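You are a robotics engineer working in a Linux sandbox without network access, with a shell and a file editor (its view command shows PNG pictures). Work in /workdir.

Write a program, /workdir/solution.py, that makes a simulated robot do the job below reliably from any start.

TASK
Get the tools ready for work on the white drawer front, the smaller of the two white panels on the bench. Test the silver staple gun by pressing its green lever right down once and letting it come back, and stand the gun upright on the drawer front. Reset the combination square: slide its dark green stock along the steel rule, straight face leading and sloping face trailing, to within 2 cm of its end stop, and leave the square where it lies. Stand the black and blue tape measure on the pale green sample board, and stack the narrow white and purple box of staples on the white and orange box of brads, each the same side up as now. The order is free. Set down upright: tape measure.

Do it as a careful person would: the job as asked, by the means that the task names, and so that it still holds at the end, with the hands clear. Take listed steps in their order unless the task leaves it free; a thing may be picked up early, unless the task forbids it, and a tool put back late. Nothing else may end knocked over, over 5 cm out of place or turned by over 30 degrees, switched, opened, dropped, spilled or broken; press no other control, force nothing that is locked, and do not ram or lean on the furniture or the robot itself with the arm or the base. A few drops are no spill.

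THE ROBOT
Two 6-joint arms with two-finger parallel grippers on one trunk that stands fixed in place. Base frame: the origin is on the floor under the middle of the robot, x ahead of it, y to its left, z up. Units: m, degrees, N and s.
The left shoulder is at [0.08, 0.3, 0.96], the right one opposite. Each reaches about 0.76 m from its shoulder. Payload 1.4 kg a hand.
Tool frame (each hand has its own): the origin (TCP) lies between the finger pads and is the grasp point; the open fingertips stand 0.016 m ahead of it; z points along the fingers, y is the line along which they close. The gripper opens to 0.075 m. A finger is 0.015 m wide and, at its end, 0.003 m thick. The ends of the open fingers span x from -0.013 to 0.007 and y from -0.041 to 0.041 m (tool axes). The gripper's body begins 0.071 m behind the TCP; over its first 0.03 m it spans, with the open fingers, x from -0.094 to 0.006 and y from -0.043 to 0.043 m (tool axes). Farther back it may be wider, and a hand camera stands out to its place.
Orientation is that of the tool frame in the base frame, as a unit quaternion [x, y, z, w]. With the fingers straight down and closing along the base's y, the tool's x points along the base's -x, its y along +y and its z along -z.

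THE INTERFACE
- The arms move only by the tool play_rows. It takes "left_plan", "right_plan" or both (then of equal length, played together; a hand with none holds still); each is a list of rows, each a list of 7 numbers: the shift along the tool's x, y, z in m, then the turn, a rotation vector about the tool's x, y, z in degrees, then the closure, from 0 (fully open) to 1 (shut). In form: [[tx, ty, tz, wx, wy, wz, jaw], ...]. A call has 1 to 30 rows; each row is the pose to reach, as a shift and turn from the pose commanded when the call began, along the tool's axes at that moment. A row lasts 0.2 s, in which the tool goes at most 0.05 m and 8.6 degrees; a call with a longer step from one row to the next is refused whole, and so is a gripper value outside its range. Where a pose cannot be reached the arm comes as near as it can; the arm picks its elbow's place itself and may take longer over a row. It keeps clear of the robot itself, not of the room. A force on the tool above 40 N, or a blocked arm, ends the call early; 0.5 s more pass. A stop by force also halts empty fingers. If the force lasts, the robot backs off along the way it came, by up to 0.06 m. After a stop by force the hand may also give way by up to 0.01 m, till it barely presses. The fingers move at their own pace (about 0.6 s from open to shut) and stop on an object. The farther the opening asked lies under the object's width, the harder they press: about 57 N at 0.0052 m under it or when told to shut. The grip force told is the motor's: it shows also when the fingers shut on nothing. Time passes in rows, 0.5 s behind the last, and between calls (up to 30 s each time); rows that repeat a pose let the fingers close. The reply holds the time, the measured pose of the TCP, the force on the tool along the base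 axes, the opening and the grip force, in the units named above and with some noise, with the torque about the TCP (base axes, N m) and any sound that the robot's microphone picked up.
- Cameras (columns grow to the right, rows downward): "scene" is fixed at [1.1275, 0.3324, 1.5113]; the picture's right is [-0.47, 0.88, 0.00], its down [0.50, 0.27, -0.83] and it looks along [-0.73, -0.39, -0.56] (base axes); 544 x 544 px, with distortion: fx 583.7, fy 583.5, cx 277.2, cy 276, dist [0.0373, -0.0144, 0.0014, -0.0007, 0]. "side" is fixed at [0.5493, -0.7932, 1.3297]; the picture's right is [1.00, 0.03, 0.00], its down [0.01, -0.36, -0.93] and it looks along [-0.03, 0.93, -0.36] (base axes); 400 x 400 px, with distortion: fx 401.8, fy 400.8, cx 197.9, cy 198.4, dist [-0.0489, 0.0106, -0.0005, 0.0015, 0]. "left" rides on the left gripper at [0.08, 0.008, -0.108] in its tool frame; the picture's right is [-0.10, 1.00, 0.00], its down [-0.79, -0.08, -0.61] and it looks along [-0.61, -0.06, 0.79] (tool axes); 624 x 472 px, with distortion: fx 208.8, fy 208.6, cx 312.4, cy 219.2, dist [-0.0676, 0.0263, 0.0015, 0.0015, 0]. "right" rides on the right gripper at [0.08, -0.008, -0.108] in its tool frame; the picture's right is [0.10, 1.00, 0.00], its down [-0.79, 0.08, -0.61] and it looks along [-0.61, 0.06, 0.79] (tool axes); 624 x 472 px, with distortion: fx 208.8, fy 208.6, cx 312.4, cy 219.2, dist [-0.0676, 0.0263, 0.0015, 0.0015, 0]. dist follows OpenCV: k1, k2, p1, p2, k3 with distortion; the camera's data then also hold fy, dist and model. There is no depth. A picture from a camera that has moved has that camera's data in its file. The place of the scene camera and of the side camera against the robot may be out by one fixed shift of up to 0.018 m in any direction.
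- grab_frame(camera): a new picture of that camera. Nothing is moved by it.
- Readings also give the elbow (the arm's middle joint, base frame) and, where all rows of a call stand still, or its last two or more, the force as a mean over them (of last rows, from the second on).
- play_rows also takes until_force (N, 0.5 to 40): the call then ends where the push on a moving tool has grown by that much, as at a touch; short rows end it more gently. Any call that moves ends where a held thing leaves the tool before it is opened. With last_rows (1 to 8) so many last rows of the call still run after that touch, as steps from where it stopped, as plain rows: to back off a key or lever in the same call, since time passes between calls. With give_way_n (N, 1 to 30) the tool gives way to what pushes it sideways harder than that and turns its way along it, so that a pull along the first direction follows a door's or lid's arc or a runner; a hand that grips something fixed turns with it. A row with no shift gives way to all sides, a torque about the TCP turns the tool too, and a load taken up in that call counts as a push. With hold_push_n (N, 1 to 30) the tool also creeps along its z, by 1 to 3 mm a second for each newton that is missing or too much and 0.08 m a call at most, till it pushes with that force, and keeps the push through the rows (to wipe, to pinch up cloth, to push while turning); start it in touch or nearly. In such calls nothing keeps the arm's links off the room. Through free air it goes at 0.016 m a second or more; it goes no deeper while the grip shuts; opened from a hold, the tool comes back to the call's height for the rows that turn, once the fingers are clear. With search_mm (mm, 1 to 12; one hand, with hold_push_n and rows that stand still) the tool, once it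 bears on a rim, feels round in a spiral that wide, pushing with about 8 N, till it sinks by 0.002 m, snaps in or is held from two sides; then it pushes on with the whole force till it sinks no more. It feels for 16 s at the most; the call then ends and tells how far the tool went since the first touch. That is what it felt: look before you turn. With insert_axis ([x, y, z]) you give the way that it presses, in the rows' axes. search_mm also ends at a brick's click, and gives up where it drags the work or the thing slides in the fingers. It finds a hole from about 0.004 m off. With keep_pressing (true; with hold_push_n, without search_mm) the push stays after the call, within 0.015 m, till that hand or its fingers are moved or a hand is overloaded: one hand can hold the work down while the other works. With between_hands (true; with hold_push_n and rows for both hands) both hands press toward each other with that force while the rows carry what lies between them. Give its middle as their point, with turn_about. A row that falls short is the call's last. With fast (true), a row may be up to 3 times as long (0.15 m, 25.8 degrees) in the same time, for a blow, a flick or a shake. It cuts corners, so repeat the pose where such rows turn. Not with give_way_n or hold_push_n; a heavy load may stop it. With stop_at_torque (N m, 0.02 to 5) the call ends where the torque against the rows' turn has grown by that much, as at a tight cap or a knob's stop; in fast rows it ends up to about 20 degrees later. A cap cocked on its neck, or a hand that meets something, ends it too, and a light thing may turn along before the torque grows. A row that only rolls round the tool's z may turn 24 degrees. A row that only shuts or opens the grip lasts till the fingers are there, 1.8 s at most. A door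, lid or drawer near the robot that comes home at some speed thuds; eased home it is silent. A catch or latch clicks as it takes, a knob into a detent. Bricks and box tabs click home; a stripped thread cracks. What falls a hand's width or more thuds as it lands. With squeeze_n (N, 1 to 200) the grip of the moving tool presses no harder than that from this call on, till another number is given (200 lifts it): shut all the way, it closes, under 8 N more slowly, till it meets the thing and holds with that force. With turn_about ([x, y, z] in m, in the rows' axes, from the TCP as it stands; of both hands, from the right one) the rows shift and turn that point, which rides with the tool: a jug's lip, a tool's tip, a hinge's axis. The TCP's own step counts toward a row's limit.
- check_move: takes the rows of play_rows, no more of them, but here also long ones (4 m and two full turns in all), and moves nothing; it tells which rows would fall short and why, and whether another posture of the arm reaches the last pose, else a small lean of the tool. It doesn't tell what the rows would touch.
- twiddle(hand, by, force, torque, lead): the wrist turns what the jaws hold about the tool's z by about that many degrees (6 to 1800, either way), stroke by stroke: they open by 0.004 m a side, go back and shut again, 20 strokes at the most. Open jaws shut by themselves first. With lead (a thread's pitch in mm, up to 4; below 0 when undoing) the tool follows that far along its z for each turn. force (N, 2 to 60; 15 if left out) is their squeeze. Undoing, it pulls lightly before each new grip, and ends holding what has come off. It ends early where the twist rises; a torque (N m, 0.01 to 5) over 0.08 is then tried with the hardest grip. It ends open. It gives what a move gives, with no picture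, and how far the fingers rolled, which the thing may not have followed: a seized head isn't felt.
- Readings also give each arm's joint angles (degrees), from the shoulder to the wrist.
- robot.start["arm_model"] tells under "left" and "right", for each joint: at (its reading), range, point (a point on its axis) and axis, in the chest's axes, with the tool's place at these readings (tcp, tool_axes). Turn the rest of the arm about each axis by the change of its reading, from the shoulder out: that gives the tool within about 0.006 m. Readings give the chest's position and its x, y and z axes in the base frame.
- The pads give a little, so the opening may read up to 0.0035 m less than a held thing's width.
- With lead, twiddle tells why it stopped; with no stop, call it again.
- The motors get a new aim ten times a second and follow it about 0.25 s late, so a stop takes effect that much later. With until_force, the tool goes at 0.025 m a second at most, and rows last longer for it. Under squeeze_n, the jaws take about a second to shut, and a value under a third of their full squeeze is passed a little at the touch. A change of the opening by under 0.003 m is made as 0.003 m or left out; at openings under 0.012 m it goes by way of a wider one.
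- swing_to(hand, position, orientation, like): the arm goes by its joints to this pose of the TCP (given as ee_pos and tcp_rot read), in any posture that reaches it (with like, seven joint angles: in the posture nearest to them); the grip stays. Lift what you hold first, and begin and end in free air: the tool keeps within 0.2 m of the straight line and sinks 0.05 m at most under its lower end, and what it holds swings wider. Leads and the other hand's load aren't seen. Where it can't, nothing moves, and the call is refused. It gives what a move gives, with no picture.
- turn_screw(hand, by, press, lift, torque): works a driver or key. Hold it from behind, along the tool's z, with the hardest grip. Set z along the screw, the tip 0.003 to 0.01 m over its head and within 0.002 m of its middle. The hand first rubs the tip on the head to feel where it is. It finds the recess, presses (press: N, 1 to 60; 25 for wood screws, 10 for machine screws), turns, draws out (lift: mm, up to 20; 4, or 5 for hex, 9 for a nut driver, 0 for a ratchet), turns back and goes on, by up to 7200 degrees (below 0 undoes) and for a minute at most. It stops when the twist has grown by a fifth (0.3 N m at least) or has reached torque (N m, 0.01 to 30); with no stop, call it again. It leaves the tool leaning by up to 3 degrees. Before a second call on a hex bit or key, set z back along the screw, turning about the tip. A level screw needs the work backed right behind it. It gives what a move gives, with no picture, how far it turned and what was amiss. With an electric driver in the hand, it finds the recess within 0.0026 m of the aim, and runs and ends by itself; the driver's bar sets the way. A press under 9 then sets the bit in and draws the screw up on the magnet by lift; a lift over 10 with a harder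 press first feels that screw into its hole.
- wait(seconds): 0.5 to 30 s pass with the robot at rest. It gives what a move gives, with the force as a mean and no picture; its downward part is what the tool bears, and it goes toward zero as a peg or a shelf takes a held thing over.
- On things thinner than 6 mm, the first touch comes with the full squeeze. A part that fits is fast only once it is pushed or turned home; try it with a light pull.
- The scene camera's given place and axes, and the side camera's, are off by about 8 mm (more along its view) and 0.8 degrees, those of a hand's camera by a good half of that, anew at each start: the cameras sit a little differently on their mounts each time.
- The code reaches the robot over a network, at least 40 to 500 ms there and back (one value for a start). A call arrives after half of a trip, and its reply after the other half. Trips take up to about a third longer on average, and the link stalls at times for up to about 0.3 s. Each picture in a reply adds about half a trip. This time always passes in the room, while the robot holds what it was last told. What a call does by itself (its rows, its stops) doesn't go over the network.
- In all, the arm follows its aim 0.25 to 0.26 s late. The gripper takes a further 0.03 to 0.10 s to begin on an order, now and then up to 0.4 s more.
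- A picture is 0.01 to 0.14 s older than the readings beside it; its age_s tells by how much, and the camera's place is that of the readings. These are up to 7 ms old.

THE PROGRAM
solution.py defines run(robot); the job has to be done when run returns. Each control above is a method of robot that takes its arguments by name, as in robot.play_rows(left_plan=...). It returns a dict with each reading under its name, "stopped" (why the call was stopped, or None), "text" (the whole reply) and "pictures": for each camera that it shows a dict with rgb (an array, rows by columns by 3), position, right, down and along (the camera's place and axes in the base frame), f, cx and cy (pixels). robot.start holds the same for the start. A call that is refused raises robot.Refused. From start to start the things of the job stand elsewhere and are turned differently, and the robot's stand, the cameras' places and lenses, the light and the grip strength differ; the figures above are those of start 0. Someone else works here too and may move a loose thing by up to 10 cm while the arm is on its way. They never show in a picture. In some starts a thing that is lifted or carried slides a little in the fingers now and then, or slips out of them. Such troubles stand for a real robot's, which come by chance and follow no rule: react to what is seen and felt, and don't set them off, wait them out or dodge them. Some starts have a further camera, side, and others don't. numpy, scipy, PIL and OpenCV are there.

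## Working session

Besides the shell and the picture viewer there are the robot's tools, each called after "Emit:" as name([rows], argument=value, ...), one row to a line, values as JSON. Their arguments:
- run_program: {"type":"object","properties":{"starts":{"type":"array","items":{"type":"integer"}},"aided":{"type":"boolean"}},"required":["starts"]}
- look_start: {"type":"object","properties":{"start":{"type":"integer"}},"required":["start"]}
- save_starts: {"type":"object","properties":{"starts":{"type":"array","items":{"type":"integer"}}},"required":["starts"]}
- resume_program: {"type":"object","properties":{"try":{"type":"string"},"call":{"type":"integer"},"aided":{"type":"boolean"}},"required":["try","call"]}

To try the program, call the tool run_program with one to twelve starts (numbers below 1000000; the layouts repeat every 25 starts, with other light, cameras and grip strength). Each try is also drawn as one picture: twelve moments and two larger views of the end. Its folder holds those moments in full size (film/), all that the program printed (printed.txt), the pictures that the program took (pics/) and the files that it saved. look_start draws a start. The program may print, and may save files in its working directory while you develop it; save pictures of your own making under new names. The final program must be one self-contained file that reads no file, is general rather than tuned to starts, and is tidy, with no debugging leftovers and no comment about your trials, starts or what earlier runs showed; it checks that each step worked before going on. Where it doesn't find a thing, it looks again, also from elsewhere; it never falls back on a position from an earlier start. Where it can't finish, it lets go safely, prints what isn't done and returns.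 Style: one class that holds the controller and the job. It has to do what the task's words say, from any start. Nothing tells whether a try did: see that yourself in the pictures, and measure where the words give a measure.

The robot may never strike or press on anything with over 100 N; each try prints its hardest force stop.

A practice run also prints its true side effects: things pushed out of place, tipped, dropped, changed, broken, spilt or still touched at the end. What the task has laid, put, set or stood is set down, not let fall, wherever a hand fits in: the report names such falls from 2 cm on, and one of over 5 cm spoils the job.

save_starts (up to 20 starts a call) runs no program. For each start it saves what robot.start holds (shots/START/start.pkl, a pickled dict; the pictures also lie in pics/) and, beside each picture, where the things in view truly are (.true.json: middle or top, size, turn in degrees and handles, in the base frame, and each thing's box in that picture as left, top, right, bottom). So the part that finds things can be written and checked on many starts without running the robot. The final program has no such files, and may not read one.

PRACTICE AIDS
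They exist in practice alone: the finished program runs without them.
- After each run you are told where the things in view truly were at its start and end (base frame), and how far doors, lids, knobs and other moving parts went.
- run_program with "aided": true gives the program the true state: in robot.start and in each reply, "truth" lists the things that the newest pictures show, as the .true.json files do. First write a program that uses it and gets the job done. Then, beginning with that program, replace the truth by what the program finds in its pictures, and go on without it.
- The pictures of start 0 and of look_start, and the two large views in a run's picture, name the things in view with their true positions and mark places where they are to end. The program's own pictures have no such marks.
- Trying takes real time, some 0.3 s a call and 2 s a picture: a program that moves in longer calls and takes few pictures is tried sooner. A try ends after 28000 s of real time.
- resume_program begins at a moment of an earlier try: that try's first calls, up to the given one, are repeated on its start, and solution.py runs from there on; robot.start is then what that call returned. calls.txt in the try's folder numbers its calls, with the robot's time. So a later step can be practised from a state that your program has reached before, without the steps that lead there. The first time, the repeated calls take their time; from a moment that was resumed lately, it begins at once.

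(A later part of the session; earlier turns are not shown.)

```bash
cd /workdir && cat src/0_head.py src/1_move.py
```

```text
"""Gets the tools on the bench ready for work.

The robot tests the staple gun and stands it on the drawer front, stands the tape measure on the
sample board, stacks the staples on the brads and resets the combination square.

It sees by matching the outlines of the things to edges in its pictures.  One Kalman filter holds
where the things are and how the arms truly stand, so every picture also calibrates the arm.

Poses are 4 x 4 matrices in the base frame, lengths are in metres and angles in degrees.  A thing's
own frame has its origin in the middle of its underside and its x axis along its length.
"""
from contextlib import suppress
from itertools import product

import cv2
import numpy as np
from scipy.spatial import ConvexHull
from scipy.spatial.transform import Rotation

X, Y, Z = np.eye(3)

# The arms.  Joints: base, shoulder, elbow, wrist pitch, wrist yaw, roll.
SIDE = {"left": 1, "right": -1}
LOWEST = np.array([-90, -60, 29, -86.5, -85, -116])
HIGHEST = np.array([90, 116, 168, 86.5, 85, 116])
STIFFNESS = np.radians([80, 80, 80, 10, 10, 10])  # N m per degree
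FRICTION = np.array([0.15, 0.65, 0.45, 0.3, 0.25, 0.2])  # dead band of each joint
DITHER = np.array([0.35, 1.1, -0.95, 0.6, 0.45, 0.45])
STRAIN = 9.5  # a joint that gives way farther than this counts as blocked
PARKED = np.array([0.0, -5, 80, 84, 0, 0])
LOOKOUTS = np.array([[15, 8, 58, 84, 0, 0], [22, 25, 54, 84, 0, 0], [30, 30, 38, 84, 0, 0]])
LEANS = np.array(sorted(np.arange(-30.0, 75), key=lambda lean: abs(lean - 0.1)))
WIDEST = 0.075
FINGERTIP = 0.016
# Edges of a finger as its camera sees them: x, distance from the pad's face and z, in millimetres.
FINGER_EDGES = [((-13.1, 0, 2.4), (-39, 0, -37.6)), ((7.7, 2.7, 8.4), (7.7, 7.2, -15.6)),
                ((7.7, 10.7, -23.6), (7.7, 20, -45.6)), ((7.7, 0.5, 12.1), (7.7, 2.1, 12.1))]

# The things.
BENCH = 0.88
WEIGHT = {"gun": 8.0, "tape": 2.5, "staples": 2.0}
LEVER_HEIGHT, LEVER_PIVOT, LEVER_TRAVEL = 0.093, -0.040, 18.0
GUN_BALANCE = -0.010
END_STOP = 0.08  # of the stock, from the middle of the rule
THICKNESS = {"lever": 0.0225, "gun": 0.009, "tape": 0.032, "staples": 0.040}
# Ways to take a thing across its width: height of the fingertips, opening, and how awkward it is.
GRIPS = {"tape": [(0.020, 0.070, 0), (0.030, 0.070, 0.5), (0.020, 0.054, 1), (0.030, 0.054, 1.5)],
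         "staples": [(0.005, 0.070, 0), (0.009, 0.070, 0.5), (0.005, 0.057, 1), (0.009, 0.057, 1.5)]}
# Height at which a thing rests on another.
TOPS = {"board": 0.012, "front": 0.011, "brads": 0.030}
# Boxes that hold each thing, as x, y and z ranges in millimetres.
SOLIDS = {
    "gun": [(-85, 85, -14, 14, 0, 42), (-85, -43, -13, 13, 42, 100), (-43, 86, -11, 11, 88, 98)],
    "staples": [(-50, 50, -20, 20, 0, 25)],
    "brads": [(-42.5, 42.5, -27.5, 27.5, 0, 30)],
    "tape": [(-36, 34, -17, 17, 0, 48), (-29, 29, -16, 16, 48, 59), (-20, 20, -16, 16, 59, 67)],
    "stock": [(-30, 28, -12, 12, 0, 10), (-40, 20, 12, 50, 0, 22), (-40, -10, 50, 100, 0, 15)],
    "front": [(-225, 225, -75, 75, 0, 19)],
    "board": [(-110, 110, -65, 65, 0, 12)],
    "rule": [(-150, 150, -12, 12, 0, 3)],
}
# Weights of log red, green and blue that set a colour off from what lies around it.
TONES = {"white": (-0.5, 0, 1), "bright": (0.3, 0.3, 0.4), "mint": (-1, 1, 0), "green": (-0.6, 1, -0.4),
         "dark": (-0.25, -0.15, 0), "purple": (-0.4, -0.8, 0.5), "orange": (0.8, -0.5, -0.8),
         "black": (-0.12, -0.09, -0.03)}
# Convex patches of one colour by which each thing is known, as corners in millimetres.
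PATCHES = {
    "gun": [("green", [*product((-39, 85), (-11, 11), (91.5, 94.5)),
                       *product((-39, 85), (-10, 10), (89.3, 96.7)),
                       *product((-39, 85), (-7, 7), (88, 98))])],
    "brads": [("bright", [*product((-42.5, 42.5), (-27.5, 27.5), (29.9, 30))]),
              ("orange", [*product((-42.5, 42.5), (15, 27.5), (29.9, 30))]),
              ("dark", [*product((-19.5, 19.5), (-1.5, 12), (29.9, 30))])],
    "staples": [("white", [*product((-50, 50), (-19.7, 20), (24.9, 25))]),
                ("purple", [*product((-50, 50), (10.5, 20), (24.9, 25))])],
    "tape": [("dark", [(33 * np.cos(angle), y, 33.5 + 33.5 * np.sin(angle)) for y in (-16, 16)
                       for angle in np.linspace(0, np.pi, 13)] + [*product((-33, 33), (-16, 16), [0])])],
    "stock": [("dark", [(x, y, z) for x, y in ((-40, 12), (38, 12), (-22, 68), (-40, 68)) for z in (0, 15)]),
              ("dark", [(x, y, z) for x, y in ((-40, 68), (-22, 68), (-26, 100), (-40, 100)) for z in (0, 15)]),
              ("dark", [*product((-30, 28), (-12, 12), (3, 10))])],
    "front": [("white", [*product((-225.2, 225.2), (-75.3, 75.3), (18.9, 19))])],
    "board": [("mint", [*product((-100, 100), (-55, 55), (11.9, 12))])],
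    "rule": [("white", [*product((-150, 150), (-12, 12), (2.9, 3))])],
    "head": [("dark", [*product((-85, -43), (-13, 13), (42, 100))])],
}
TWO_ENDED = ("gun", "tape", "front", "board", "rule")  # these look much the same from either end
LANDMARKS = ("gun", "staples", "stock", "front")  # one picture is enough to know these

# The filter's state has six numbers for each of these: a shift and a turn, or the joints' offsets.
SLOT = {name: slice(6 * index, 6 * index + 6) for index, name in enumerate(
    [*SOLIDS, *SIDE, "left joints", "right joints"])}
UNKNOWN = {"thing": [0.02, 0.02, 0.0003, 0.1, 0.1, 8], "arm": [0.005, 0.005, 0.005, 0.5, 0.5, 0.1],
           "joints": [1.4] * 6, "mount": [0.005, 0.005, 0.005, 0.2, 0.2, 0.2]}
NUDGE = np.array([0.005, 0.005, 0.0003, 0.1, 0.1, 4])  # how far a thing may be off after it was handled
DRIFT = {"thing": [0.0003, 0.0003, 0, 0, 0, 0.15], "arm": [0.0008, 0.0008, 0.0008, 0.05, 0.05, 0],
         "joints": [0.05, 0.05, 0.05, 0.15, 0.15, 0.12]}


def shift(vector):
    """Pose that only moves by the vector (or poses for several vectors)."""
    vector = np.asarray(vector, float)
    pose = np.tile(np.eye(4), vector.shape[:-1] + (1, 1))
    pose[..., :3, 3] = vector
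    return pose


def turn(axis, degrees=1.0):
    """Pose that only turns about the axis (or poses for several angles)."""
    vector = np.asarray(degrees, float)[..., None] * axis
    pose = np.tile(np.eye(4), vector.shape[:-1] + (1, 1))
    matrices = Rotation.from_rotvec(vector.reshape(-1, 3), degrees=True).as_matrix()
    pose[..., :3, :3] = matrices.reshape(vector.shape[:-1] + (3, 3))
    return pose


def displace(pose, change):
    """The pose shifted by the first three numbers and turned on the spot by the last three."""
    moved = turn(change[..., 3:]) @ pose
    moved[..., :3, 3] = pose[..., :3, 3] + change[..., :3]
    return moved


def apply(pose, points):
    origin = pose[..., None, :3, 3] if pose.ndim > 2 else pose[:3, 3]
    return np.asarray(points) @ np.swapaxes(pose[..., :3, :3], -1, -2) + origin


def rotation_vector(pose):
    return Rotation.from_matrix(pose[..., :3, :3]).as_rotvec(degrees=True)


def heading(pose):
    return np.degrees(np.arctan2(pose[..., 1, 0], pose[..., 0, 0]))


def wrap(degrees, period=360):
    return (degrees + period / 2) % period - period / 2


def tool_pose(position, pointing, closing):
    """Pose of a hand from the way its fingers point and the line along which they close."""
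    z = np.asarray(pointing, float) / np.linalg.norm(pointing)
    y = closing - z * (z @ closing)
    y /= np.linalg.norm(y)
    pose = shift(position)
    pose[:3, :3] = np.stack([np.cross(y, z), y, z], 1)
    return pose


def blend(start, end, parts):
    """Poses at the given parts of the straight way from one pose to another."""
    parts = np.asarray(parts, float)
    poses = start @ turn(rotation_vector(np.linalg.inv(start) @ end), parts)
    poses[..., :3, 3] = start[:3, 3] + parts[..., None] * (end[:3, 3] - start[:3, 3])
    return poses


class BenchJob:
    """The controller of the two arms, their eyes, and the job."""

    def __init__(self, robot):
        self.robot = robot
        self.mishaps = RuntimeError, robot.Refused
        self.reading = robot.start
        self.stand = {hand: self.shoulder(hand) for hand in SIDE}  # true place of the shoulder
        self.offset = {hand: np.zeros(6) for hand in SIDE}  # true joint angles less the read ones
        self.given_mount = {hand: np.linalg.inv(self.read_pose(hand))
                            @ self.given_camera(robot.start["pictures"][hand]) for hand in SIDE}
        self.mount = dict(self.given_mount)  # true place of a camera on its hand
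        self.aim = {hand: self.read_joints(hand) for hand in SIDE}  # what the motors were told
        self.goal = dict(self.aim)  # where the joints should be
        self.slack = {hand: np.zeros(6) for hand in SIDE}
        self.sag = {hand: np.zeros(6) for hand in SIDE}
        self.push = {hand: np.zeros(6) for hand in SIDE}  # force and torque the hand exerts
        self.opening = {hand: WIDEST for hand in SIDE}
        self.held = {}  # for a hand: the thing's name, its pose in the hand, and how to give it back
        self.things = {}  # last known poses
        self.lost = set(SOLIDS)
        self.edges = {name: self.edges_of(name) for name in PATCHES}
        self.spread = np.zeros((6 * len(SLOT), 6 * len(SLOT)))
        self.random = np.random.default_rng(0)
        self.thuds = 0
        self.gun_tested = False
        self.forget()

    # ---------------------------------------------------------------- kinematics

    @staticmethod
    def shoulder(hand):
        return shift([0.06, 0.3 * SIDE[hand], 0.96])

    @staticmethod
    def links(joints):
        """Frames of the elbow, the wrist, the wrist's yaw motor and the tool, seen from the shoulder."""
        q = np.moveaxis(np.asarray(joints, float), -1, 0)
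        elbow = turn(Z, q[0]) @ shift(0.02 * X) @ turn(Y, q[1]) @ shift(0.264 * Z)
        wrist = elbow @ turn(Y, q[2] - 90) @ shift([0.245, 0, 0.06])
        motor = wrist @ turn(Y, q[3]) @ shift(0.074 * X)
        tool = motor @ turn(Z, q[4]) @ turn(Y, 90) @ turn(Z, q[5]) @ shift([0.044, 0, 0.1663])
        return elbow, wrist, motor, tool

    @staticmethod
    def angles(tool):
        """Joint angles for a tool seen from the shoulder; out of reach, the elbow is too straight."""
        x, y, z, tip = np.moveaxis(tool[..., :3, :], -1, 0)
        wrist = tip - 0.1663 * z - 0.044 * x
        base = np.arctan2(wrist[..., 1], wrist[..., 0])
        cos, sin = np.cos(base), np.sin(base)
        pitch = np.arctan2(-z[..., 2], z[..., 0] * cos + z[..., 1] * sin)
        yaw = np.arcsin(np.clip(z[..., 1] * cos - z[..., 0] * sin, -1, 1))
        out = np.hypot(wrist[..., 0], wrist[..., 1]) - 0.02 - 0.074 * np.cos(pitch)
        up = wrist[..., 2] + 0.074 * np.sin(pitch)
        span, upper, lower = np.hypot(out, up), 0.264, np.hypot(0.245, 0.06)
        rise = np.arccos(np.clip((upper**2 + span**2 - lower**2) / (2 * upper * span), -1, 1))
        bend = np.arccos(np.clip((upper**2 + lower**2 - span**2) / (2 * upper * lower), -1, 1))
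        shoulder = np.pi / 2 - np.arctan2(up, out) - rise
        elbow = np.pi - bend + np.arctan2(0.06, 0.245)
        top = np.stack([np.sin(pitch) * cos, np.sin(pitch) * sin, np.cos(pitch)], -1)
        roll = np.arctan2((y * top).sum(-1), -(x * top).sum(-1))
        joints = [base, shoulder, elbow, pitch - shoulder - elbow + np.pi / 2, yaw, roll]
        return np.degrees(np.stack(joints, -1))

    def forward(self, hand, joints):
        """True pose of the tool at these joint readings."""
        return self.stand[hand] @ self.links(joints + self.offset[hand])[-1]

    def inverse(self, hand, pose):
        """Joint readings at which the tool truly has this pose."""
        return self.angles(np.linalg.inv(self.stand[hand]) @ pose) - self.offset[hand]

    @staticmethod
    def room(joints):
        """Degrees left to the nearest joint limit; below zero the posture can't be taken."""
        return np.minimum(joints - LOWEST, HIGHEST - joints).min(-1)

    def jacobian(self, hand, joints):
        """Shift (m) and turn (rad) of the tool for a radian of each joint, as rows."""
        here = self.forward(hand, joints)
        moved = self.forward(hand, joints + 0.01 * np.eye(6))
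        return np.hstack([(moved[:, :3, 3] - here[:3, 3]) / np.radians(0.01),
                          rotation_vector(moved @ np.linalg.inv(here)) / 0.01])

    def read_pose(self, hand):
        pose = shift(self.reading[hand + "_ee_pos"])
        pose[:3, :3] = Rotation.from_quat(self.reading[hand + "_tcp_rot"]).as_matrix()
        return pose

    def read_joints(self, hand):
        return self.angles(np.linalg.inv(self.shoulder(hand)) @ self.read_pose(hand))

    def true_pose(self, hand):
        return self.forward(hand, self.read_joints(hand))

    def reach(self, hand, poses, margin=0.5):
        """Joint angles for poses, leaning the hand outward where it must, and by how much."""
        poses = np.reshape(poses, (-1, 1, 4, 4))
        out = poses[:, 0, :3, 3] - self.stand[hand][:3, 3]
        across = np.cross(out, Z) / np.hypot(out[:, :1], out[:, 1:2])
        leaning = turn(across[:, None], np.tile(LEANS, (len(poses), 1))) @ poses
        leaning[..., :3, 3] = poses[..., :3, 3]
        joints = self.inverse(hand, leaning)
        possible = self.room(joints * [1, 1, 1, 1, 1, 0]) > margin
        first = possible.argmax(1)
        return joints[np.arange(len(poses)), first], np.where(possible.any(1), abs(LEANS[first]), np.inf)

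    def joints_for(self, hand, pose):
        """Joint readings at which the hand truly is at the pose, or leans as little as it can."""
        (joints,), (lean,) = self.reach(hand, pose)
        if lean == np.inf:
            raise RuntimeError(f"the {hand} hand can't reach {pose[:3, 3].round(2)}")
        return joints.clip(LOWEST + 0.5, HIGHEST - 0.5)

    # ---------------------------------------------------------------- keeping clear

    def arm_balls(self, hand, joints, opening):
        """Balls that fill the hand and the forearm: their centres and their radii."""
        half = opening / 2
        balls = []
        for z, back, thick in ((13, 0, 4), (2, -8, 8), (-10, -16, 12), (-25, -29, 17),
                               (-42, -46, 23), (-60, -80, 28)):
            radius = min(thick / 2, 6)
            for x in np.linspace(min(back + radius, 6 - radius), 6 - radius, 2 - back // 25):
                for y in {radius, thick - radius}:
                    balls += [(x, side * (y + 1000 * half), z, radius) for side in (-1, 1)]
        wide = max(43, 1000 * half + 28) - 10
        balls += [(x, y, z, 10) for x in (-84, -58, -30, -4) for z in (-80, -94)
                  for y in np.linspace(-wide, wide, 4)]
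        balls += [(-44, 0, z, 34) for z in (-125, -150, -180)]
        balls += [(x, 0, -122, 12) for x in (0, 22, 44, 66)] + [(88, 8 * SIDE[hand], -118, 19)]
        balls = np.array(balls) / 1000
        elbow, wrist, motor, tool = (self.stand[hand] @ link for link in self.links(joints + self.offset[hand]))
        parts = np.linspace(0, 1, 6)[:, None]
        forearm = wrist[..., None, :3, 3] * (1 - parts) + elbow[..., None, :3, 3] * parts
        centres = [apply(tool, balls[:, :3]), forearm, apply(motor, [0.04 * Z, 0.075 * Z])]
        return np.concatenate(centres, -2), np.r_[balls[:, 3], [0.042] * len(parts), 0.034, 0.034]

    def gap_to_things(self, centres, radii, ignore=()):
        """Least distance of a set of balls (or of each of several sets) from the things."""
        gap = centres[..., 2] - BENCH if "bench" not in ignore else np.ones(centres.shape[:-1])
        for name, pose in self.things.items():
            if name in ignore:
                continue
            local = (centres - pose[:3, 3]) @ pose[:3, :3]
            for solid in np.array(SOLIDS[name]) / 1000:
                outside = np.maximum(solid[::2] - local, local - solid[1::2]).clip(0)
                gap = np.minimum(gap, np.sqrt((outside**2).sum(-1)))
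        return (gap - radii).min(-1)

    def clearance(self, hand, joints, opening, ignore=()):
        """Least distance of the arm from the things and from the other arm, for each posture."""
        centres, radii = self.arm_balls(hand, joints, opening)
        partner = "left" if hand == "right" else "right"
        others, sizes = self.arm_balls(partner, self.goal[partner], self.opening[partner])
        some = (radii > 0.018) | (np.arange(len(radii)) % 3 == 0)
        apart = np.linalg.norm(centres[..., some, None, :] - others[some], axis=-1)
        apart = (apart - radii[some, None] - sizes[some]).min((-1, -2))
        return np.minimum(self.gap_to_things(centres, radii, ignore), apart - 0.01)

    # ---------------------------------------------------------------- moving

    def send(self, hand, aims):
        """Plays joint aims as rows; raises where the arm was stopped."""
        aims = np.clip(aims, LOWEST - [0, 0, 6, 0.7, 0, 0], HIGHEST + 0.7)
        poses = [self.links(self.aim[hand])[-1]]
        for pose in self.links(aims)[-1]:
            step = np.linalg.inv(poses[-1]) @ pose
            length, angle = np.linalg.norm([step[:3, 3], rotation_vector(step)], axis=1)
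            parts = int(max(length / 0.048, angle / 8.3)) + 1
            poses.extend(blend(poses[-1], pose, np.arange(1, parts + 1) / parts))
        jaw = float(np.clip(1 - self.opening[hand] / WIDEST, 0, 1))
        while len(poses) > 1:
            steps = np.linalg.inv(poses[0]) @ np.array(poses[1:31])
            turns = rotation_vector(steps)
            count = np.cumprod(np.linalg.norm(turns, axis=1) < 160).sum()
            rows = np.c_[steps[:, :3, 3], turns, np.full(len(steps), jaw)][:count]
            self.reading = self.robot.play_rows(**{hand + "_plan": rows.tolist()})
            self.thuds += "heard: thud" in self.reading["text"]
            poses = poses[count:]
            if self.reading["stopped"]:
                self.halt(self.reading["stopped"])
        self.aim[hand] = aims[-1]

    def halt(self, reason):
        """Takes the arms' present postures as their aims and breaks off the step."""
        for hand in SIDE:
            self.aim[hand] = self.goal[hand] = self.read_joints(hand)
            self.slack[hand], self.sag[hand], self.push[hand] = np.zeros((3, 6))
            position, orientation, like = (list(self.reading[f"{hand}_{key}"])
                                           for key in ("ee_pos", "tcp_rot", "joint angles"))
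            with suppress(self.robot.Refused):
                self.reading = self.robot.swing_to(hand=hand, position=position, orientation=orientation, like=like)
        raise RuntimeError(reason)

    def give(self, hand, joints, push):
        """How far the soft joints give way when the hand exerts a force and torque."""
        return self.jacobian(hand, joints) @ push / STIFFNESS if np.any(push) else np.zeros(6)

    def aims_along(self, hand, path, speed, push=None, count=None):
        """Joint aims that follow a path smoothly and make up for the joints' friction and give.

        The force and torque that the hand exerts change evenly to `push` on the way.
        """
        path = np.vstack([self.goal[hand], path])
        poses = self.forward(hand, path)
        steps = np.linalg.inv(poses[:-1]) @ poses[1:]
        lengths = np.maximum(np.linalg.norm(steps[:, :3, 3], axis=1),
                             0.005 * np.abs(np.diff(path, axis=0)).max(1))
        way = np.r_[0, np.cumsum(lengths + 1e-9)]
        start = self.push[hand]
        push = start if push is None else np.asarray(push, float)
        count = count or 2 + int(max(way[-1] / (0.2 * speed), np.linalg.norm((push - start)[:3]) / 2))
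        aims = []
        for time in np.arange(1, count + 1) / count:
            part = time - 0.09 * np.sin(2 * np.pi * time)
            joints = np.array([np.interp(part * way[-1], way, column) for column in path.T])
            self.slack[hand] = np.clip(self.slack[hand] + 3 * (joints - self.goal[hand]),
                                       -FRICTION, FRICTION)
            self.goal[hand] = joints
            aims.append(joints + self.slack[hand] + self.sag[hand]
                        + self.give(hand, joints, start + part * (push - start)))
        self.push[hand] = push
        return aims

    def drive(self, hand, path, speed, push=None):
        aims = self.aims_along(hand, path, speed, push)
        self.send(hand, aims + aims[-1:])
        if np.abs(self.read_joints(hand) - self.goal[hand]).max() > 6:
            self.halt(f"the {hand} arm fell short")

    def line(self, hand, poses):
        """Joint path that takes the tool along straight lines through true poses."""
        last = self.forward(hand, self.goal[hand])
        path = []
        for pose in np.reshape(poses, (-1, 4, 4)):
            path += [self.joints_for(hand, part) for part in blend(last, pose, np.arange(1, 7) / 6)]
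            last = pose
        return path

    def glide(self, hand, poses, speed=0.06, push=None):
        self.drive(hand, self.line(hand, poses), speed, push)

    def miss(self, hand):
        """Where the tool is, seen from where it should be."""
        return (self.true_pose(hand) - self.forward(hand, self.goal[hand]))[:3, 3]

    def shake(self, hand):
        """Swings the joints out of their dead band; returns how far off the tool comes to rest."""
        goal = self.goal[hand]
        middle = goal + self.sag[hand] + self.give(hand, goal, self.push[hand])
        swings = np.repeat([1, -0.85, 0.7, -0.55, 0.4, -0.2, 0], 2)[:-1]
        self.slack[hand] = np.zeros(6)
        self.send(hand, middle + swings[:, None] * DITHER)
        return np.linalg.norm(self.miss(hand))

    def settle(self, hand, within=0.002):
        """Brings the tool to rest where it should be, but doesn't push against what is in its way."""
        if np.linalg.norm(self.miss(hand)) < within:
            return
        before, sag = self.shake(hand), self.sag[hand]
        if within < before < 0.012:
            self.sag[hand] = sag + self.goal[hand] - self.read_joints(hand)
            if self.shake(hand) > max(0.7 * before, within):
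                self.sag[hand] = sag

    def grip(self, hand, opening):
        """Opens or shuts the fingers on the spot and returns how far apart they come to rest."""
        self.opening[hand] = opening
        self.send(hand, [self.aim[hand]] * 4)
        return self.reading[hand + "_width"]

    def travel(self, hand, joints):
        """Takes an empty hand to a posture by the shortest way that keeps clear of everything."""
        def above(posture, back, up):
            pose = self.forward(hand, posture)
            return self.joints_for(hand, shift(up * Z) @ pose @ shift(-back * Z))

        def detours(posture):
            found = [[]]
            for back, up in ((0, 0.04), (0.04, 0.02), (0, 0.09), (0.05, 0.09), (0, 0.15)):
                try:
                    found.append([above(posture, back, up)])
                except RuntimeError:
                    pass
            return found

        start = self.goal[hand]
        opening = max(self.opening[hand], self.reading[hand + "_width"])
        ends = self.clearance(hand, np.array([start, joints]), opening)
        folded = np.r_[(start[0] + joints[0]) / 2, -10, 85, 60, 0, (start[5] + joints[5]) / 2]
        routes = [np.array([start] + first + middle + last + [joints]) for first in detours(start)
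                  for last in detours(joints) for middle in ([], [folded])]
        routes.sort(key=lambda route: np.abs(np.diff(route, axis=0)).max(1).sum())
        best, least = None, -1.0
        for route in routes:
            path = np.vstack([np.linspace(a, b, int(np.abs(b - a).max() / 3) + 2)
                              for a, b in zip(route, route[1:])])
            tips = self.forward(hand, path)[:, :3, 3]
            wanted = np.minimum(0.03, np.minimum(
                *(end + 0.25 * np.linalg.norm(tips - tip, axis=1) - 0.002
                  for end, tip in zip(ends, tips[[0, -1]]))))
            spare = (self.clearance(hand, path, opening) - wanted).min()
            if spare > least:
                best, least = path, spare
            if spare > 0:
                break
        if least < -0.015:
            raise RuntimeError(f"the {hand} hand finds no free way")
        self.sag[hand] = np.zeros(6)
        self.drive(hand, best, 0.14)
```

```bash
cd /workdir && cat src/2_see.py; cat src/dev.py; cat dev/only_gun.py; cat dev/probe.py
```

```text
    # ---------------------------------------------------------------- outlines and pictures

    @staticmethod
    def edges_of(name):
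        """Pieces of a thing's edges: middle, span, middle of the patch, both faces' normals, tone."""
        hulls = [ConvexHull(np.array(corners) / 1000) for _, corners in PATCHES[name]]
        pieces = []
        for hull, (tone, _) in zip(hulls, PATCHES[name]):
            for face, neighbours in enumerate(hull.neighbors):
                for beside in neighbours[neighbours > face]:
                    normals = hull.equations[[face, beside], :3]
                    start, end = hull.points[np.intersect1d(*hull.simplices[[face, beside]])]
                    count = round(np.linalg.norm(end - start) / 0.003) * (normals[0] @ normals[1] < 0.999)
                    for index in range(count):
                        middle = start + (index + 0.5) / count * (end - start)
                        outside = [(other.equations @ [*middle, 1]).max() > 0.0005 for other in hulls]
                        if tone != PATCHES[name][0][0]:  # of a stripe only the edge across the label counts
                            wanted = (1000 * abs(middle[:2]) + 1 < SOLIDS[name][0][1:4:2]).all()
                        else:
                            wanted = name != "stock" or sum(outside) == len(hulls) - 1
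                        if wanted:
                            pieces.append([middle, (end - start) / count, hull.points.mean(0),
                                           *normals, TONES[tone]])
        return np.array(pieces)

    @staticmethod
    def given_camera(picture):
        return tool_pose(picture["position"], picture["along"], np.array(picture["down"]))

    def picture(self, hand):
        """A new view from a hand's camera: the picture with its lens, and how the arms stood."""
        view = dict(self.robot.grab_frame(camera=hand)["pictures"][hand], hand=hand)
        smooth = cv2.GaussianBlur(view["rgb"].astype(np.float32), (0, 0), 0.7)
        view["image"] = 0.7 * np.log(smooth + 12) - 0.15 * np.log(280 - smooth)  # opens up the highlights
        view["arms"] = {arm: (self.read_joints(arm), self.reading[arm + "_width"]) for arm in SIDE}
        tool = self.given_camera(view) @ np.linalg.inv(self.given_mount[hand])
        view["joints"] = self.angles(np.linalg.inv(self.shoulder(hand)) @ tool)
        return view

    def place_camera(self, view):
        """Brings a view's camera, and what blocks it, to where they are now thought to be."""
        view["pose"] = self.forward(view["hand"], view["joints"]) @ self.mount[view["hand"]]
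        view["balls"] = [self.arm_balls(hand, *view["arms"][hand]) for hand in SIDE]
        view["held"] = {name: self.true_pose(hand) @ in_hand for hand, (name, in_hand, *_) in self.held.items()}

    @staticmethod
    def project(view, points):
        local = (points - view["pose"][:3, 3]) @ view["pose"][:3, :3]
        x, y = np.moveaxis(local[..., :2] / np.maximum(local[..., 2:], 0.001), -1, 0)
        k1, k2, p1, p2, _ = view["dist"]
        square = x * x + y * y
        scale = 1 + square * (k1 + k2 * square) + 2 * (p1 * y + p2 * x)
        return np.stack([view["f"] * (x * scale + p2 * square) + view["cx"],
                         view["fy"] * (y * scale + p1 * square) + view["cy"]], -1)

    @staticmethod
    def colours(view, pixels):
        pixels = pixels.astype(np.float32)
        return cv2.remap(view["image"], pixels[..., 0], pixels[..., 1], cv2.INTER_LINEAR,
                         borderMode=cv2.BORDER_REPLICATE)

    def in_sight(self, view, points, things):
        """Which points lie in the picture and behind neither a thing nor an arm."""
        eye, pixels = view["pose"][:3, 3], self.project(view, points)
        rays = points - eye
        seen = ((pixels > 4) & (pixels < np.array(view["image"].shape[1::-1]) - 5)).all(1)
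        seen &= rays @ view["pose"][:3, 2] > 0.03
        for name, pose in {**things, **view["held"]}.items():
            origin, ways = (eye - pose[:3, 3]) @ pose[:3, :3], rays @ pose[:3, :3] + 1e-12
            for solid in np.array(SOLIDS[name]) / 1000:
                low, high = (solid[::2] + 0.0012 - origin) / ways, (solid[1::2] - 0.0012 - origin) / ways
                enter = np.minimum(low, high).max(1)
                seen &= (enter > np.maximum(low, high).min(1)) | (enter < 0) | (enter > 1)
        lengths = np.linalg.norm(rays, axis=1, keepdims=True)
        for centres, radii in view["balls"]:
            apart = np.linalg.norm(centres - eye, axis=1)
            depth = rays / lengths @ (centres - eye).T
            seen &= ~((apart > radii + 0.035) & (depth > 0) & (depth < lengths)
                      & (apart**2 - depth**2 < (radii + 0.003)**2)).any(1)
        return seen

    def trace(self, view, pieces):
        """Pieces of edge as a view shows them; the normals point into the patch."""
        points = pieces[:, 0]
        pixels = self.project(view, points)
        spans = self.project(view, points + pieces[:, 1]) - pixels
        lengths = np.linalg.norm(spans, axis=1)
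        normals = spans[:, ::-1] * [1, -1] / lengths[:, None]
        inward = self.project(view, points + 0.01 * (pieces[:, 2] - points)) - pixels
        normals *= np.sign((inward * normals).sum(1, keepdims=True))
        return {"view": view, "points": points, "pixels": pixels, "normals": normals,
                "tones": pieces[:, -1], "weights": np.minimum(lengths / 6, 1)}

    def outline(self, view, name, pose, edges=None):
        """The visible outline of a thing at a pose, and what part of the whole outline that is."""
        pieces = self.edges[edges or name].copy()
        pieces[:, :5] = pieces[:, :5] @ pose[:3, :3].T
        pieces[:, [0, 2]] += pose[:3, 3]
        facing = ((view["pose"][:3, 3] - pieces[:, :1]) * pieces[:, 3:5]).sum(2)
        pieces = pieces[facing[:, 0] * facing[:, 1] < 0]
        things = {**self.known(), name: pose}
        if name == "tape":  # the corners of its boxes would hide its round top
            del things[name]
        seen = self.in_sight(view, pieces[:, 0], things)
        return dict(self.trace(view, pieces[seen]), part=seen.mean())

    def outlines(self, views, name, pose, edges=None):
        """A thing's outlines in those of the views that show enough of it."""
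        found = [self.outline(view, name, pose, edges) for view in views]
        least = 0.3 if len(views) == 1 else 0.12
        return [outline for outline in found if outline["part"] > least and outline["weights"].sum() > 8]

    def edge_offsets(self, outline, reach):
        """How many pixels inward the picture's edge lies at each piece, and how clear it is."""
        steps = np.arange(-reach - 1.5, reach + 1.6, 0.5)
        across = outline["pixels"][:, None] + outline["normals"][:, None] * steps[:, None]
        tone = cv2.blur((self.colours(outline["view"], across) * outline["tones"][:, None]).sum(-1), (1, 5))
        rise = tone[:, 4:] - tone[:, :-4]
        before, middle, after, steps = rise[:, :-2], rise[:, 1:-1], rise[:, 2:], steps[3:-3]
        peaks = middle * (middle >= before) * (middle >= after)
        best = np.arange(len(peaks)), (peaks * (1 - 0.4 * (steps / reach)**2)).argmax(1)
        fine = (after - before)[best] / np.maximum((2 * middle - before - after)[best], 1e-6)
        return steps[best[1]] + 0.25 * fine.clip(-1, 1), (peaks[best] / 0.02 - 1).clip(0, 1)

    def agreement(self, views, name, pose):
        """Share of a thing's outline that lies on edges in the views, or None if too little shows."""
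        shares, lengths = [], []
        for outline in self.outlines(views, name, pose):
            offsets, clear = self.edge_offsets(outline, 4)
            allowed = 1.5 + 0.15 / np.linalg.norm(outline["points"] - outline["view"]["pose"][:3, 3], axis=1)
            shares.append(np.average(clear * (allowed - abs(offsets)).clip(0, 1), weights=outline["weights"]))
            lengths.append(outline["weights"].sum())
        return np.average(shares, weights=lengths) if shares else None

    def contrast(self, outline, pixels, width):
        inside, outside = (self.colours(outline["view"], pixels + side * width * outline["normals"])
                           for side in (1, -1))
        return ((inside - outside) * outline["tones"]).sum(-1)

    def match(self, outlines, pivot, spread, tries, widths=(4, 3, 2, 1.5)):
        """Shift and turn about a pivot, within the spread, that lays outlines best on edges."""
        shares = np.sqrt([outline["weights"].sum() for outline in outlines])
        outlines = [{key: value[::1 + len(outline["points"]) * len(outlines) // 200] if np.ndim(value) else value
                     for key, value in outline.items()} for outline in outlines]
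        prior, best = np.linalg.inv(spread), np.zeros(6)
        for width in widths:
            changes = np.vstack([best, self.random.multivariate_normal(best, spread, tries)])
            moves = displace(shift(pivot), changes) @ shift(-pivot)
            costs = 0.002 * (changes @ prior * changes).sum(1)
            for outline, share in zip(outlines, shares / shares.sum()):
                pixels = self.project(outline["view"], apply(moves, outline["points"]))
                contrast = self.contrast(outline, pixels, width)
                costs -= share * np.average(np.tanh(contrast / 0.15), 1, outline["weights"])
            order = np.argsort(costs)
            best, spread = changes[order[0]], 0.8 * np.cov(changes[order[:15]].T) + 0.05 * spread
        return best

    def calibrate_mount(self, hand, views):
        """Finds where a camera truly sits on its hand from how it sees the open fingers."""
        half = views[0]["arms"][hand][1] / 2
        pieces = []
        for side, ends in product((-1, 1), FINGER_EDGES):
            start, end = (np.array(ends) / 1000 + half * Y) * [1, side, 1]
            count = int(np.linalg.norm(end - start) / 0.004) + 3
            pieces += [[point, (end - start) / 2, [0, side * (half + 0.003), -0.033], TONES["black"]]
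                       for point in np.linspace(start, end, count)]
        mount = self.given_mount[hand]
        view = dict(views[0], pose=mount, image=np.mean([view["image"] for view in views], 0))
        outline = dict(self.trace(view, np.array(pieces)), weights=np.ones(len(pieces)))
        change = self.match([outline], mount[:3, 3], np.diag(UNKNOWN["mount"])**2, 1500, (4, 3, 2, 1.5, 1, 1))
        self.mount[hand] = displace(mount, -change)

    # ---------------------------------------------------------------- finding things

    def known(self):
        return {name: pose for name, pose in self.things.items() if name not in self.lost}

    def candidates(self, views, name, level):
        """Likely poses of a thing, from the views spread out flat at the height of its patches."""
        cell, farthest = 0.003, 0.95 if name in ("gun", "front") else 0.7
        grid = np.stack(np.meshgrid(np.arange(0.35, farthest, cell), np.arange(-0.5, 0.5, cell),
                                    level + self.edges[name][:, 2, 2].mean(), indexing="ij"), -1)[:, :, 0]
        others = {other: pose for other, pose in self.known().items() if other != name}
        sources = {tone: np.zeros(grid.shape[:2], np.float32) for tone, _ in PATCHES[name]}
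        for view in views:
            flat = self.colours(view, self.project(view, grid))
            flat = cv2.GaussianBlur(flat, (0, 0), 4 if name == "tape" else 0.8)
            coarse = grid[::3, ::3]
            seen = self.in_sight(view, coarse.reshape(-1, 3), others).reshape(coarse.shape[:2])
            seen = seen.repeat(3, 0).repeat(3, 1)[:len(flat), :flat.shape[1]]
            for tone in sources:
                slopes = np.array(np.gradient(flat @ TONES[tone]))
                slopes *= seen / np.maximum(np.hypot(*slopes), 0.04)
                sources[tone] -= np.gradient(slopes[0], axis=0) + np.gradient(slopes[1], axis=1)
        half = int(np.linalg.norm(self.edges[name][:, 0, :2], axis=1).max() / cell) + 2
        angles = np.arange(-180, 0 if name in TWO_ENDED else 180, max(2, 150 // half))
        scores = np.zeros((len(angles), *grid.shape[:2]), np.float32)
        for score, angle in zip(scores, angles):
            masks = {tone: np.zeros((2 * half + 1, 2 * half + 1), np.float32) for tone in sources}
            for tone, corners in PATCHES[name]:
                corners = apply(turn(Z, angle), corners)[:, 1::-1] / 1000 / cell + half
                cv2.fillConvexPoly(masks[tone], cv2.convexHull(np.int32(16 * corners)), 1, shift=4)
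            for tone in sources:
                score += cv2.filter2D(sources[tone], -1, masks[tone], borderType=cv2.BORDER_CONSTANT)
        if name not in ("front", "board"):
            above = (grid * [1, 1, 0] + (level + 0.022) * Z)[..., None, :]
            scores[:, self.gap_to_things(above, 0, {name, "bench", "front", *self.lost}) < 0.005] = -np.inf
        poses = []
        for _ in range(3):
            row, column = np.unravel_index(scores.max(0).argmax(), grid.shape[:2])
            spot = scores[:, max(row - 7, 0):row + 8, max(column - 7, 0):column + 8]
            for _ in range(6 if name == "tape" else 3):  # the tape's heading hardly shows when flat
                index, down, across = np.unravel_index(spot.argmax(), spot.shape)
                x, y, _ = grid[max(row - 7, 0) + down, max(column - 7, 0) + across]
                poses.append(shift([x, y, level]) @ turn(Z, angles[index]))
                spot[abs(wrap(angles - angles[index])) < 16] = -np.inf
            spot[:] = -np.inf
        return poses

    def head_first(self, views, pose):
        """Of the two guns that could have this lever, the one whose head shows in the views."""
        def edginess(gun):
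            return sum(abs(self.contrast(outline, outline["pixels"][None], 1.5)).clip(0, 0.04).mean() - 0.022
                       for outline in self.outlines(views, "gun", gun, "head"))

        return max(pose, pose @ shift(2 * self.edges["gun"][0, 2, 0] * X) @ turn(Z, 180), key=edginess)

    def find_rule(self, views):
        """Finds the rule, which runs through the stock, by how far its edges go to either side."""
        def evidence(rule):
            return sum((np.tanh(self.contrast(outline, outline["pixels"][None], 2)[0] / 0.05) - 0.3)
                       @ outline["weights"] for outline in self.outlines(views, "rule", rule))

        rule = max(self.things["stock"] @ shift(np.outer(np.arange(-0.1, 0.085, 0.004), X)), key=evidence)
        if evidence(rule) < 0:
            self.lost.add("rule")
        elif "rule" in self.lost or np.linalg.norm((rule - self.things["rule"])[:3, 3]) > 0.01:
            self.expect("rule", rule)

    def refine(self, views, name, pose, deviations):
        """A likely pose of a thing moved to fit the views: the evidence for it, its agreement, the pose."""
        outlines = self.outlines(views, name, pose)
        if not outlines:
< truncated lines 245-299 >
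...c_[np.radians(moves[:, :3] + sway), moves[:, 3:]]
        return slopes

    def in_view(self, view):
        """Outlines of the known things that show in a view."""
        self.place_camera(view)
        found = {name: self.outline(view, name, pose) for name, pose in self.known().items()}
        return {name: outline for name, outline in found.items() if len(outline["points"]) > 3}

    def fit(self, view, change, reaches):
        """Kalman update by a view's edges; adds to the change so far and returns the new spread."""
        prior = np.linalg.inv(self.spread)
        information = prior
        for reach in reaches:
            outlines = self.in_view(view)
            camera, slopes = view["pose"], self.camera_slopes(view)
            rows, offsets, weights = [np.zeros((0, len(prior)))], [[]], [[]]
            for name, outline in outlines.items():
                points = outline["points"]
                nudged = self.project(view, points[:, None] + 1e-5 * np.eye(3))
                pull = ((nudged - outline["pixels"][:, None]) * outline["normals"][:, None]).sum(-1) / 1e-5
                row = -np.c_[pull, np.radians(np.cross(points - camera[:3, 3], pull))] @ slopes.T
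                row[:, SLOT[name]] = np.c_[pull, np.radians(np.cross(points - self.things[name][:3, 3], pull))]
                offset, clear = self.edge_offsets(outline, reach)
                rows.append(row)
                offsets.append(offset)
                weights.append(clear * outline["weights"])
            rows, offsets, weights = np.vstack(rows), np.hstack(offsets), np.hstack(weights)
            step = np.zeros(len(prior))
            for _ in range(5):
                trusted = rows.T * weights / (1 + ((offsets - rows @ step) / max(reach / 4, 0.6))**2)
                information = prior + trusted @ rows
                step = np.linalg.solve(information, trusted @ offsets - prior @ change)
            self.correct(step)
            change += step
        self.place_camera(view)
        return np.linalg.inv(information)

    def support_of(self, name, pose):
        """The thing on which another one rests at this pose, if any."""
        for other in ("brads", "board", "front") if name in WEIGHT else ():
            if other in self.things:
                local = np.linalg.inv(self.things[other]) @ pose
                if (1000 * abs(local[:2, 3]) < SOLIDS[other][0][1:4:2]).all():
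                    return other
        return None

    def let_rest(self, name, change):
        """Makes the filter expect a thing to stand level on the bench or on what lies under it."""
        pose, rows = self.things[name], np.arange(len(change))[SLOT[name]][2:5]
        support = self.support_of(name, pose)
        if name == "gun" and not support and "board" not in self.things:  # the gun is kept on the board
            support = "board"
        change[rows] = pose[2, 3] - BENCH - TOPS.get(support, 0), *np.degrees(np.cross(Z, pose[:3, 2]))[:2]
        self.spread[rows] = self.spread[:, rows] = 0
        self.spread[rows, rows] = np.square(UNKNOWN["thing"][2:5])

    def see(self, view, seek=()):
        """Takes in a view; things that aren't where they were count as lost unless they are sought."""
        change = np.zeros(len(self.spread))
        for thing in self.things:
            self.loosen(thing, DRIFT["thing"])
            self.let_rest(thing, change)
        self.loosen(view["hand"], DRIFT["arm"])
        self.loosen(view["hand"] + " joints", DRIFT["joints"])
        outlines = self.in_view(view)
        slopes = self.camera_slopes(view)
        spread = slopes.T @ self.spread @ slopes
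        if outlines and np.trace(spread[3:, 3:]) > 3 and np.mean(
                [self.agreement([view], thing, self.things[thing]) or 0 for thing in outlines]) < 0.45:
            sway = self.match(list(outlines.values()), view["pose"][:3, 3], 1.5 * spread, 2500, (6, 4, 3, 2))
            step = -self.spread @ slopes @ np.linalg.solve(spread, sway)
            self.correct(step)
            change += step
        self.fit(view, change, (8, 5, 3))
        for thing, pose in self.things.items():
            agreement = self.agreement([view], thing, pose)
            if agreement is not None and agreement < 0.3:
                self.lost.add(thing)
            elif agreement is not None and agreement > 0.65:
                self.lost.discard(thing)
        for thing in seek:
            if thing in self.lost and self.search([view], thing, 0.75):
                change[SLOT[thing]] = 0
                self.let_rest(thing, change)
        self.spread = self.fit(view, change, (4, 3, 2))

    def take_stock(self, views):
        """Takes in views from several sides and finds in them every thing that isn't in its place."""
        for view in views:
            self.see(view)
        for name in [name for name in SOLIDS if name != "rule"]:
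            agreement = name in self.things and self.agreement(views, name, self.things[name]) or 0
            if agreement > 0.65 or self.search(views, name, max(agreement + 0.05, 0.5)) or agreement > 0.45:
                self.lost.discard(name)
        if "gun" in self.things:
            self.things["gun"] = self.head_first(views, self.things["gun"])
        if "stock" not in self.lost:
            self.find_rule(views)

    def survey(self, swing=0):
        """Looks over the bench with each hand in turn, from lookouts swung inward by an angle."""
        views = []
        for hand in ("right", "left"):
            self.opening[hand] = WIDEST
            for lookout in LOOKOUTS:
                self.travel(hand, np.r_[-SIDE[hand] * (lookout[0] + swing), lookout[1:]])
                views.append(self.picture(hand))
            self.travel(hand, PARKED)
        if len(self.known()) < 3:
            self.lost = set(SOLIDS)
            self.forget()
            for hand in SIDE:
                self.calibrate_mount(hand, [view for view in views if view["hand"] == hand])
            for view in views:
                self.see(view, LANDMARKS)
            self.forget()
            for view in views:
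                self.see(view)
        self.take_stock(views)
        self.take_stock(views)

    def follow_load(self, view):
        """Corrects where a held thing sits in the fingers if a view shows that it has slid down."""
        hand = view["hand"]
        name, in_hand, *rest = self.held[hand]
        pose = view["held"].pop(name)
        finds = [self.refine([view], name, shift(-drop * Z) @ pose, [0.001, 0.001, 0.003, 1, 1, 1.5])
                 for drop in np.arange(0, SOLIDS[name][-1][-1] / 1500, 0.007)]
        evidence, _, found = max(finds, key=lambda find: find[0])
        drop = pose[2, 3] - found[2, 3]
        if evidence > finds[0][0] + 0.15 and drop > 0.005:
            self.held[hand] = name, np.linalg.inv(self.true_pose(hand)) @ shift(-drop * Z) @ pose, *rest
        self.place_camera(view)

    def inspect(self, hand, name):
        """Looks at a thing from nearby to correct its place; tells whether it is still there."""
        view = self.picture(hand)
        self.loosen(name, NUDGE / 5)
        self.see(view)
        if hand in self.held:
            self.follow_load(view)
        return name not in self.lost


import pickle, traceback, time
np.set_printoptions(precision=1, suppress=True, linewidth=220)
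NAMES = {"staple gun": "gun", "painted sample board": "board", "drawer front": "front", "combination square": "rule",
         "tape measure": "tape", "staple box": "staples", "brad box": "brads"}
KNOWN = ("clock", "left", "right", "chest", "stops so far")
class Dev(BenchJob):
    notes, log, T, stage = [], [], {}, "start"
    def say(self, text):
        self.notes.append(f"{self.reading['clock']:6.1f} {text}")
    def absorb(self, truth):
        for t in truth or []:
            old = self.T.get(t["name"])
            if old and "lamp" not in t["name"] and t["name"] not in ("staple gun lever", "square stock") and NAMES.get(t["name"]) not in [h[0] for h in self.held.values()]:
                d = np.array(t["centre"]) - old["centre"]
                if np.abs(d).max() > 0.006 or abs(t.get("tilt", 0) - old.get("tilt", 0)) > 8:
                    self.say(f"JUMP {t['name']} {d * 1000} yaw {t.get('yaw', 0) - old.get('yaw', 0)} tilt {t.get('tilt')} R {np.round(self.reading['right_ee_pos'], 3).tolist()} L {np.round(self.reading['left_ee_pos'], 3).tolist()}")
            self.T[t["name"]] = t
    def truth_of(self, name):
        t = self.T.get({v: k for k, v in NAMES.items()}.get(name, "square stock"))
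        if not t: return ""
        extra = self.T.get("staple gun lever", {}).get("now") if name == "gun" else self.T.get("combination square", {}).get("centre") if name == "stock" else ""
        return f"{t['centre']} {t.get('yaw', t.get('now'))} t{t.get('tilt', '')} {extra}"
    def send(self, hand, aims):
        try:
            super().send(hand, aims)
        finally:
            self.absorb(self.reading.get("truth"))
            odd = [l for l in self.reading["text"].splitlines() if not l.startswith(KNOWN)]
            if odd: self.say(f"TEXT {odd}")
            if self.stage == "test_gun" and self.push[hand][2] < -20: self.state("press", hand)
    def drive(self, hand, path, speed, push=None):
        try:
            super().drive(hand, path, speed, push)
        finally:
            if push is not None or hand in self.held or np.any(self.push[hand]): self.state("move", hand)
    def state(self, what, hand):
        name = self.held[hand][0] if hand in self.held else {"test_gun": "gun", "stand_gun": "gun", "stand_tape": "tape", "stack_boxes": "staples"}.get(self.stage, "stock")
        q = self.read_joints(hand); e = (self.true_pose(hand) - self.forward(hand, self.goal[hand]))[:3, 3] * 1000
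        self.say(f"  {what} {hand[0]} z {1000 * (self.true_pose(hand)[2, 3] - BENCH):.1f} F {self.push[hand][:3]} err {e} defl {q - self.aim[hand]} Fz {self.reading[hand + '_wrist_force'][2]} w {self.reading[hand + '_width']} {self.truth_of(name)}")
    def grip(self, hand, opening):
        width = super().grip(hand, opening); self.state("grip", hand); return width
    def picture(self, hand):
        robot = self.robot
        class Spy:
            def grab_frame(_, camera):
                r = robot.grab_frame(camera=camera); self.absorb(r.get("truth")); return r
        self.robot = Spy()
        try: view = super().picture(hand)
        finally: self.robot = robot
        pic = {k: v for k, v in view.items() if k not in ("image", "arms", "joints", "hand")}
        self.log.append(dict(tag=self.stage, cam=hand, pic=dict(pic, rgb=cv2.imencode(".png", view["rgb"])[1]), truth=dict(self.T), held=dict(self.held),
                             read={k: v for k, v in self.reading.items() if k not in ("pictures", "truth", "arm_model")},
                             state=pickle.dumps({k: getattr(self, k) for k in ("stand", "offset", "mount", "given_mount", "things", "lost", "spread")})))
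        self.views = getattr(self, "views", [])[-5:] + [view]
        return view
    def marks(self, views):
        return " ".join(f"{k[:3]} {v:.2f}" for k, v in ((k, self.agreement(views, k, p)) for k, p in self.things.items()) if v is not None) + f" {self.lost or ''}"
    def inspect(self, hand, name):
        rel = lambda: np.linalg.inv(self.things[name]) @ self.true_pose(hand)
        a = rel()
        try: return super().inspect(hand, name)
        finally:
            b = rel(); self.log[-1]["tag"] += ":" + name
            self.say(f"  look#{len(self.log) - 1} {name} step {(b - a)[:3, 3] * 1000} {rotation_vector(b @ np.linalg.inv(a))} at {b[:3, 3] * 1000} | {self.marks(self.views[-1:])}")
    def follow_load(self, view):
        before = self.held[view["hand"]][1]; super().follow_load(view)
        if self.held[view["hand"]][1] is not before: self.say(f"SLID {(self.held[view['hand']][1] - before)[:3, 3] * 1000}")
    def rule_shows(self):
        v = super().rule_shows(); self.say(f"  shows {v:.3f}"); return v
    def halt(self, reason):
        self.say(f"HALT {reason}"); super().halt(reason)
    def survey(self, *a):
        self.stage = "survey"; t = time.process_time(); super().survey(*a)
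        errors = " ".join(f"{n[:3]} {(self.things[n][:2, 3] - self.T[k]['centre'][:2]) * 1000}" for k, n in NAMES.items() if k in self.T and n in self.things)
        self.say(f"survey#{len(self.log) - 6} {a} {time.process_time() - t:.0f}s {self.marks(self.views)} {errors}" + (f" slide {self.slide_left():.4f}" if "rule" in self.things and "stock" in self.things else ""))
    def search(self, views, name, enough):
        found = super().search(views, name, enough)
        if len(self.log) > 6: self.say(f"  search {name} {enough:.2f} {found}")
        return found
    def transfer(self, name, support, hand, grasp, opening, place, lift):
        self.say(f"transfer {name} {support} {hand} tilt {np.degrees(np.arcsin(grasp[0, 2])):.0f} open {opening} h {grasp[2, 3]:.3f} turn {wrap(heading(place) - heading(self.things[name])):.0f} lift {lift:.3f}")
        super().transfer(name, support, hand, grasp, opening, place, lift)
def staged(name):
    def step(self):
        self.stage = name; self.say(name)
        try: getattr(BenchJob, name)(self)
        except Exception as e:
            self.say(f"FAILED {e}"); raise
    setattr(Dev, name, step)
for name in ("test_gun", "stand_gun", "stand_tape", "stack_boxes", "reset_square"): staged(name)
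def run(robot):
    resumed = robot.start["clock"] > 1
    if resumed:
        start = dict(robot.start, pictures={c: robot.grab_frame(camera=c)["pictures"][c] for c in SIDE})
        class Wrap:
            def __getattr__(self, key, robot=robot): return start if key == "start" else getattr(robot, key)
        robot = Wrap()
    job = Dev(robot); job.gun_tested = resumed
    if resumed:
        try: job.halt("resumed")
        except RuntimeError: pass
    try:
        job.absorb(robot.start.get("truth")); job.run()
    finally:
        open("notes.txt", "w").write("\n".join(job.notes) + "\n")
        pickle.dump(job.log, open("log.pkl", "wb"))

_send = Dev.send
def send(self, hand, aims):
    _send(self, hand, aims)
    if self.stage == "test_gun" and -20 <= self.push[hand][2] < 0: self.state("press", hand)
Dev.send = send
_left = Dev.work_left
Dev.work_left = lambda self: [] if self.stage == "test_gun" or any("test_gun" in n for n in self.notes) else _left(self)
_look = Dev.look_around
Dev.look_around = lambda self: None if self.stage == "test_gun" else _look(self)
def run(robot):
    def show(s):
        print([l for l in s["text"].splitlines() if not l.startswith(("left", "chest", "right_elbow", "right joints allow", "right_tcp"))])
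        print([(t["name"], t["centre"], t.get("yaw"), t.get("tilt"), t.get("now")) for t in s.get("truth") or [] if "gun" in t["name"]])
    show(robot.start)
    show(robot.grab_frame(camera="scene"))
    show(robot.wait(seconds=0.5))
```

```bash
cd /workdir && ls runs | tail -30; ls runs/032_start157; sed -n 25,50p runs/032_start157/calls.txt | cut -c1-400; cat runs/032_start157/printed.txt
```

```text
028_start113
029_start121
029_start122
029_start123
029_start124
029_start125
029_start127
029_start131
029_start134
029_start139
029_start140
029_start141
029_start143
030_start125
031_start125
032_start150
032_start151
032_start152
032_start153
032_start154
032_start155
032_start156
032_start157
032_start158
032_start159
032_start160
032_start161
033_start157
034_start157
035_start157
calls.txt
film
film.png
pics
printed.txt
solution.py
25 53.5 s play_rows
26 53.9 s grab_frame
27 55.6 s play_rows
28 59.1 s play_rows
29 61.1 s play_rows
30 63.4 s play_rows
31 65.3 s play_rows
32 67.2 s play_rows
33 68.8 s play_rows
34 70.6 s play_rows
35 72.1 s play_rows
36 73.5 s play_rows
37 75.0 s play_rows
38 76.4 s play_rows
39 77.9 s play_rows
40 79.4 s play_rows
41 80.8 s play_rows
42 85.8 s play_rows
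43 86.9 s swing_to
44 88.0 s swing_to
45 90.9 s play_rows
46 95.6 s play_rows
47 97.9 s play_rows
48 98.2 s grab_frame
49 100.5 s play_rows
50 100.8 s grab_frame
Trying to test the staple gun: the right arm fell short.
Trying to stand the tape on the sample board: there is no way to move the tape.
Trying to stand the tape on the sample board: there is no way to move the tape.
Trying to stand the tape on the sample board: there is no way to move the tape.
Trying to stand the tape on the sample board: there is no way to move the tape.
Trying to stand the tape on the sample board: there is no way to move the tape.
Trying to stack the staples on the brads: the staples slid down in the fingers.
Trying to stack the staples on the brads: the staples slid down in the fingers.
Trying to stack the staples on the brads: the staples slid down in the fingers.
Not done: stand the gun on the drawer front; stand the tape on the sample board.
```

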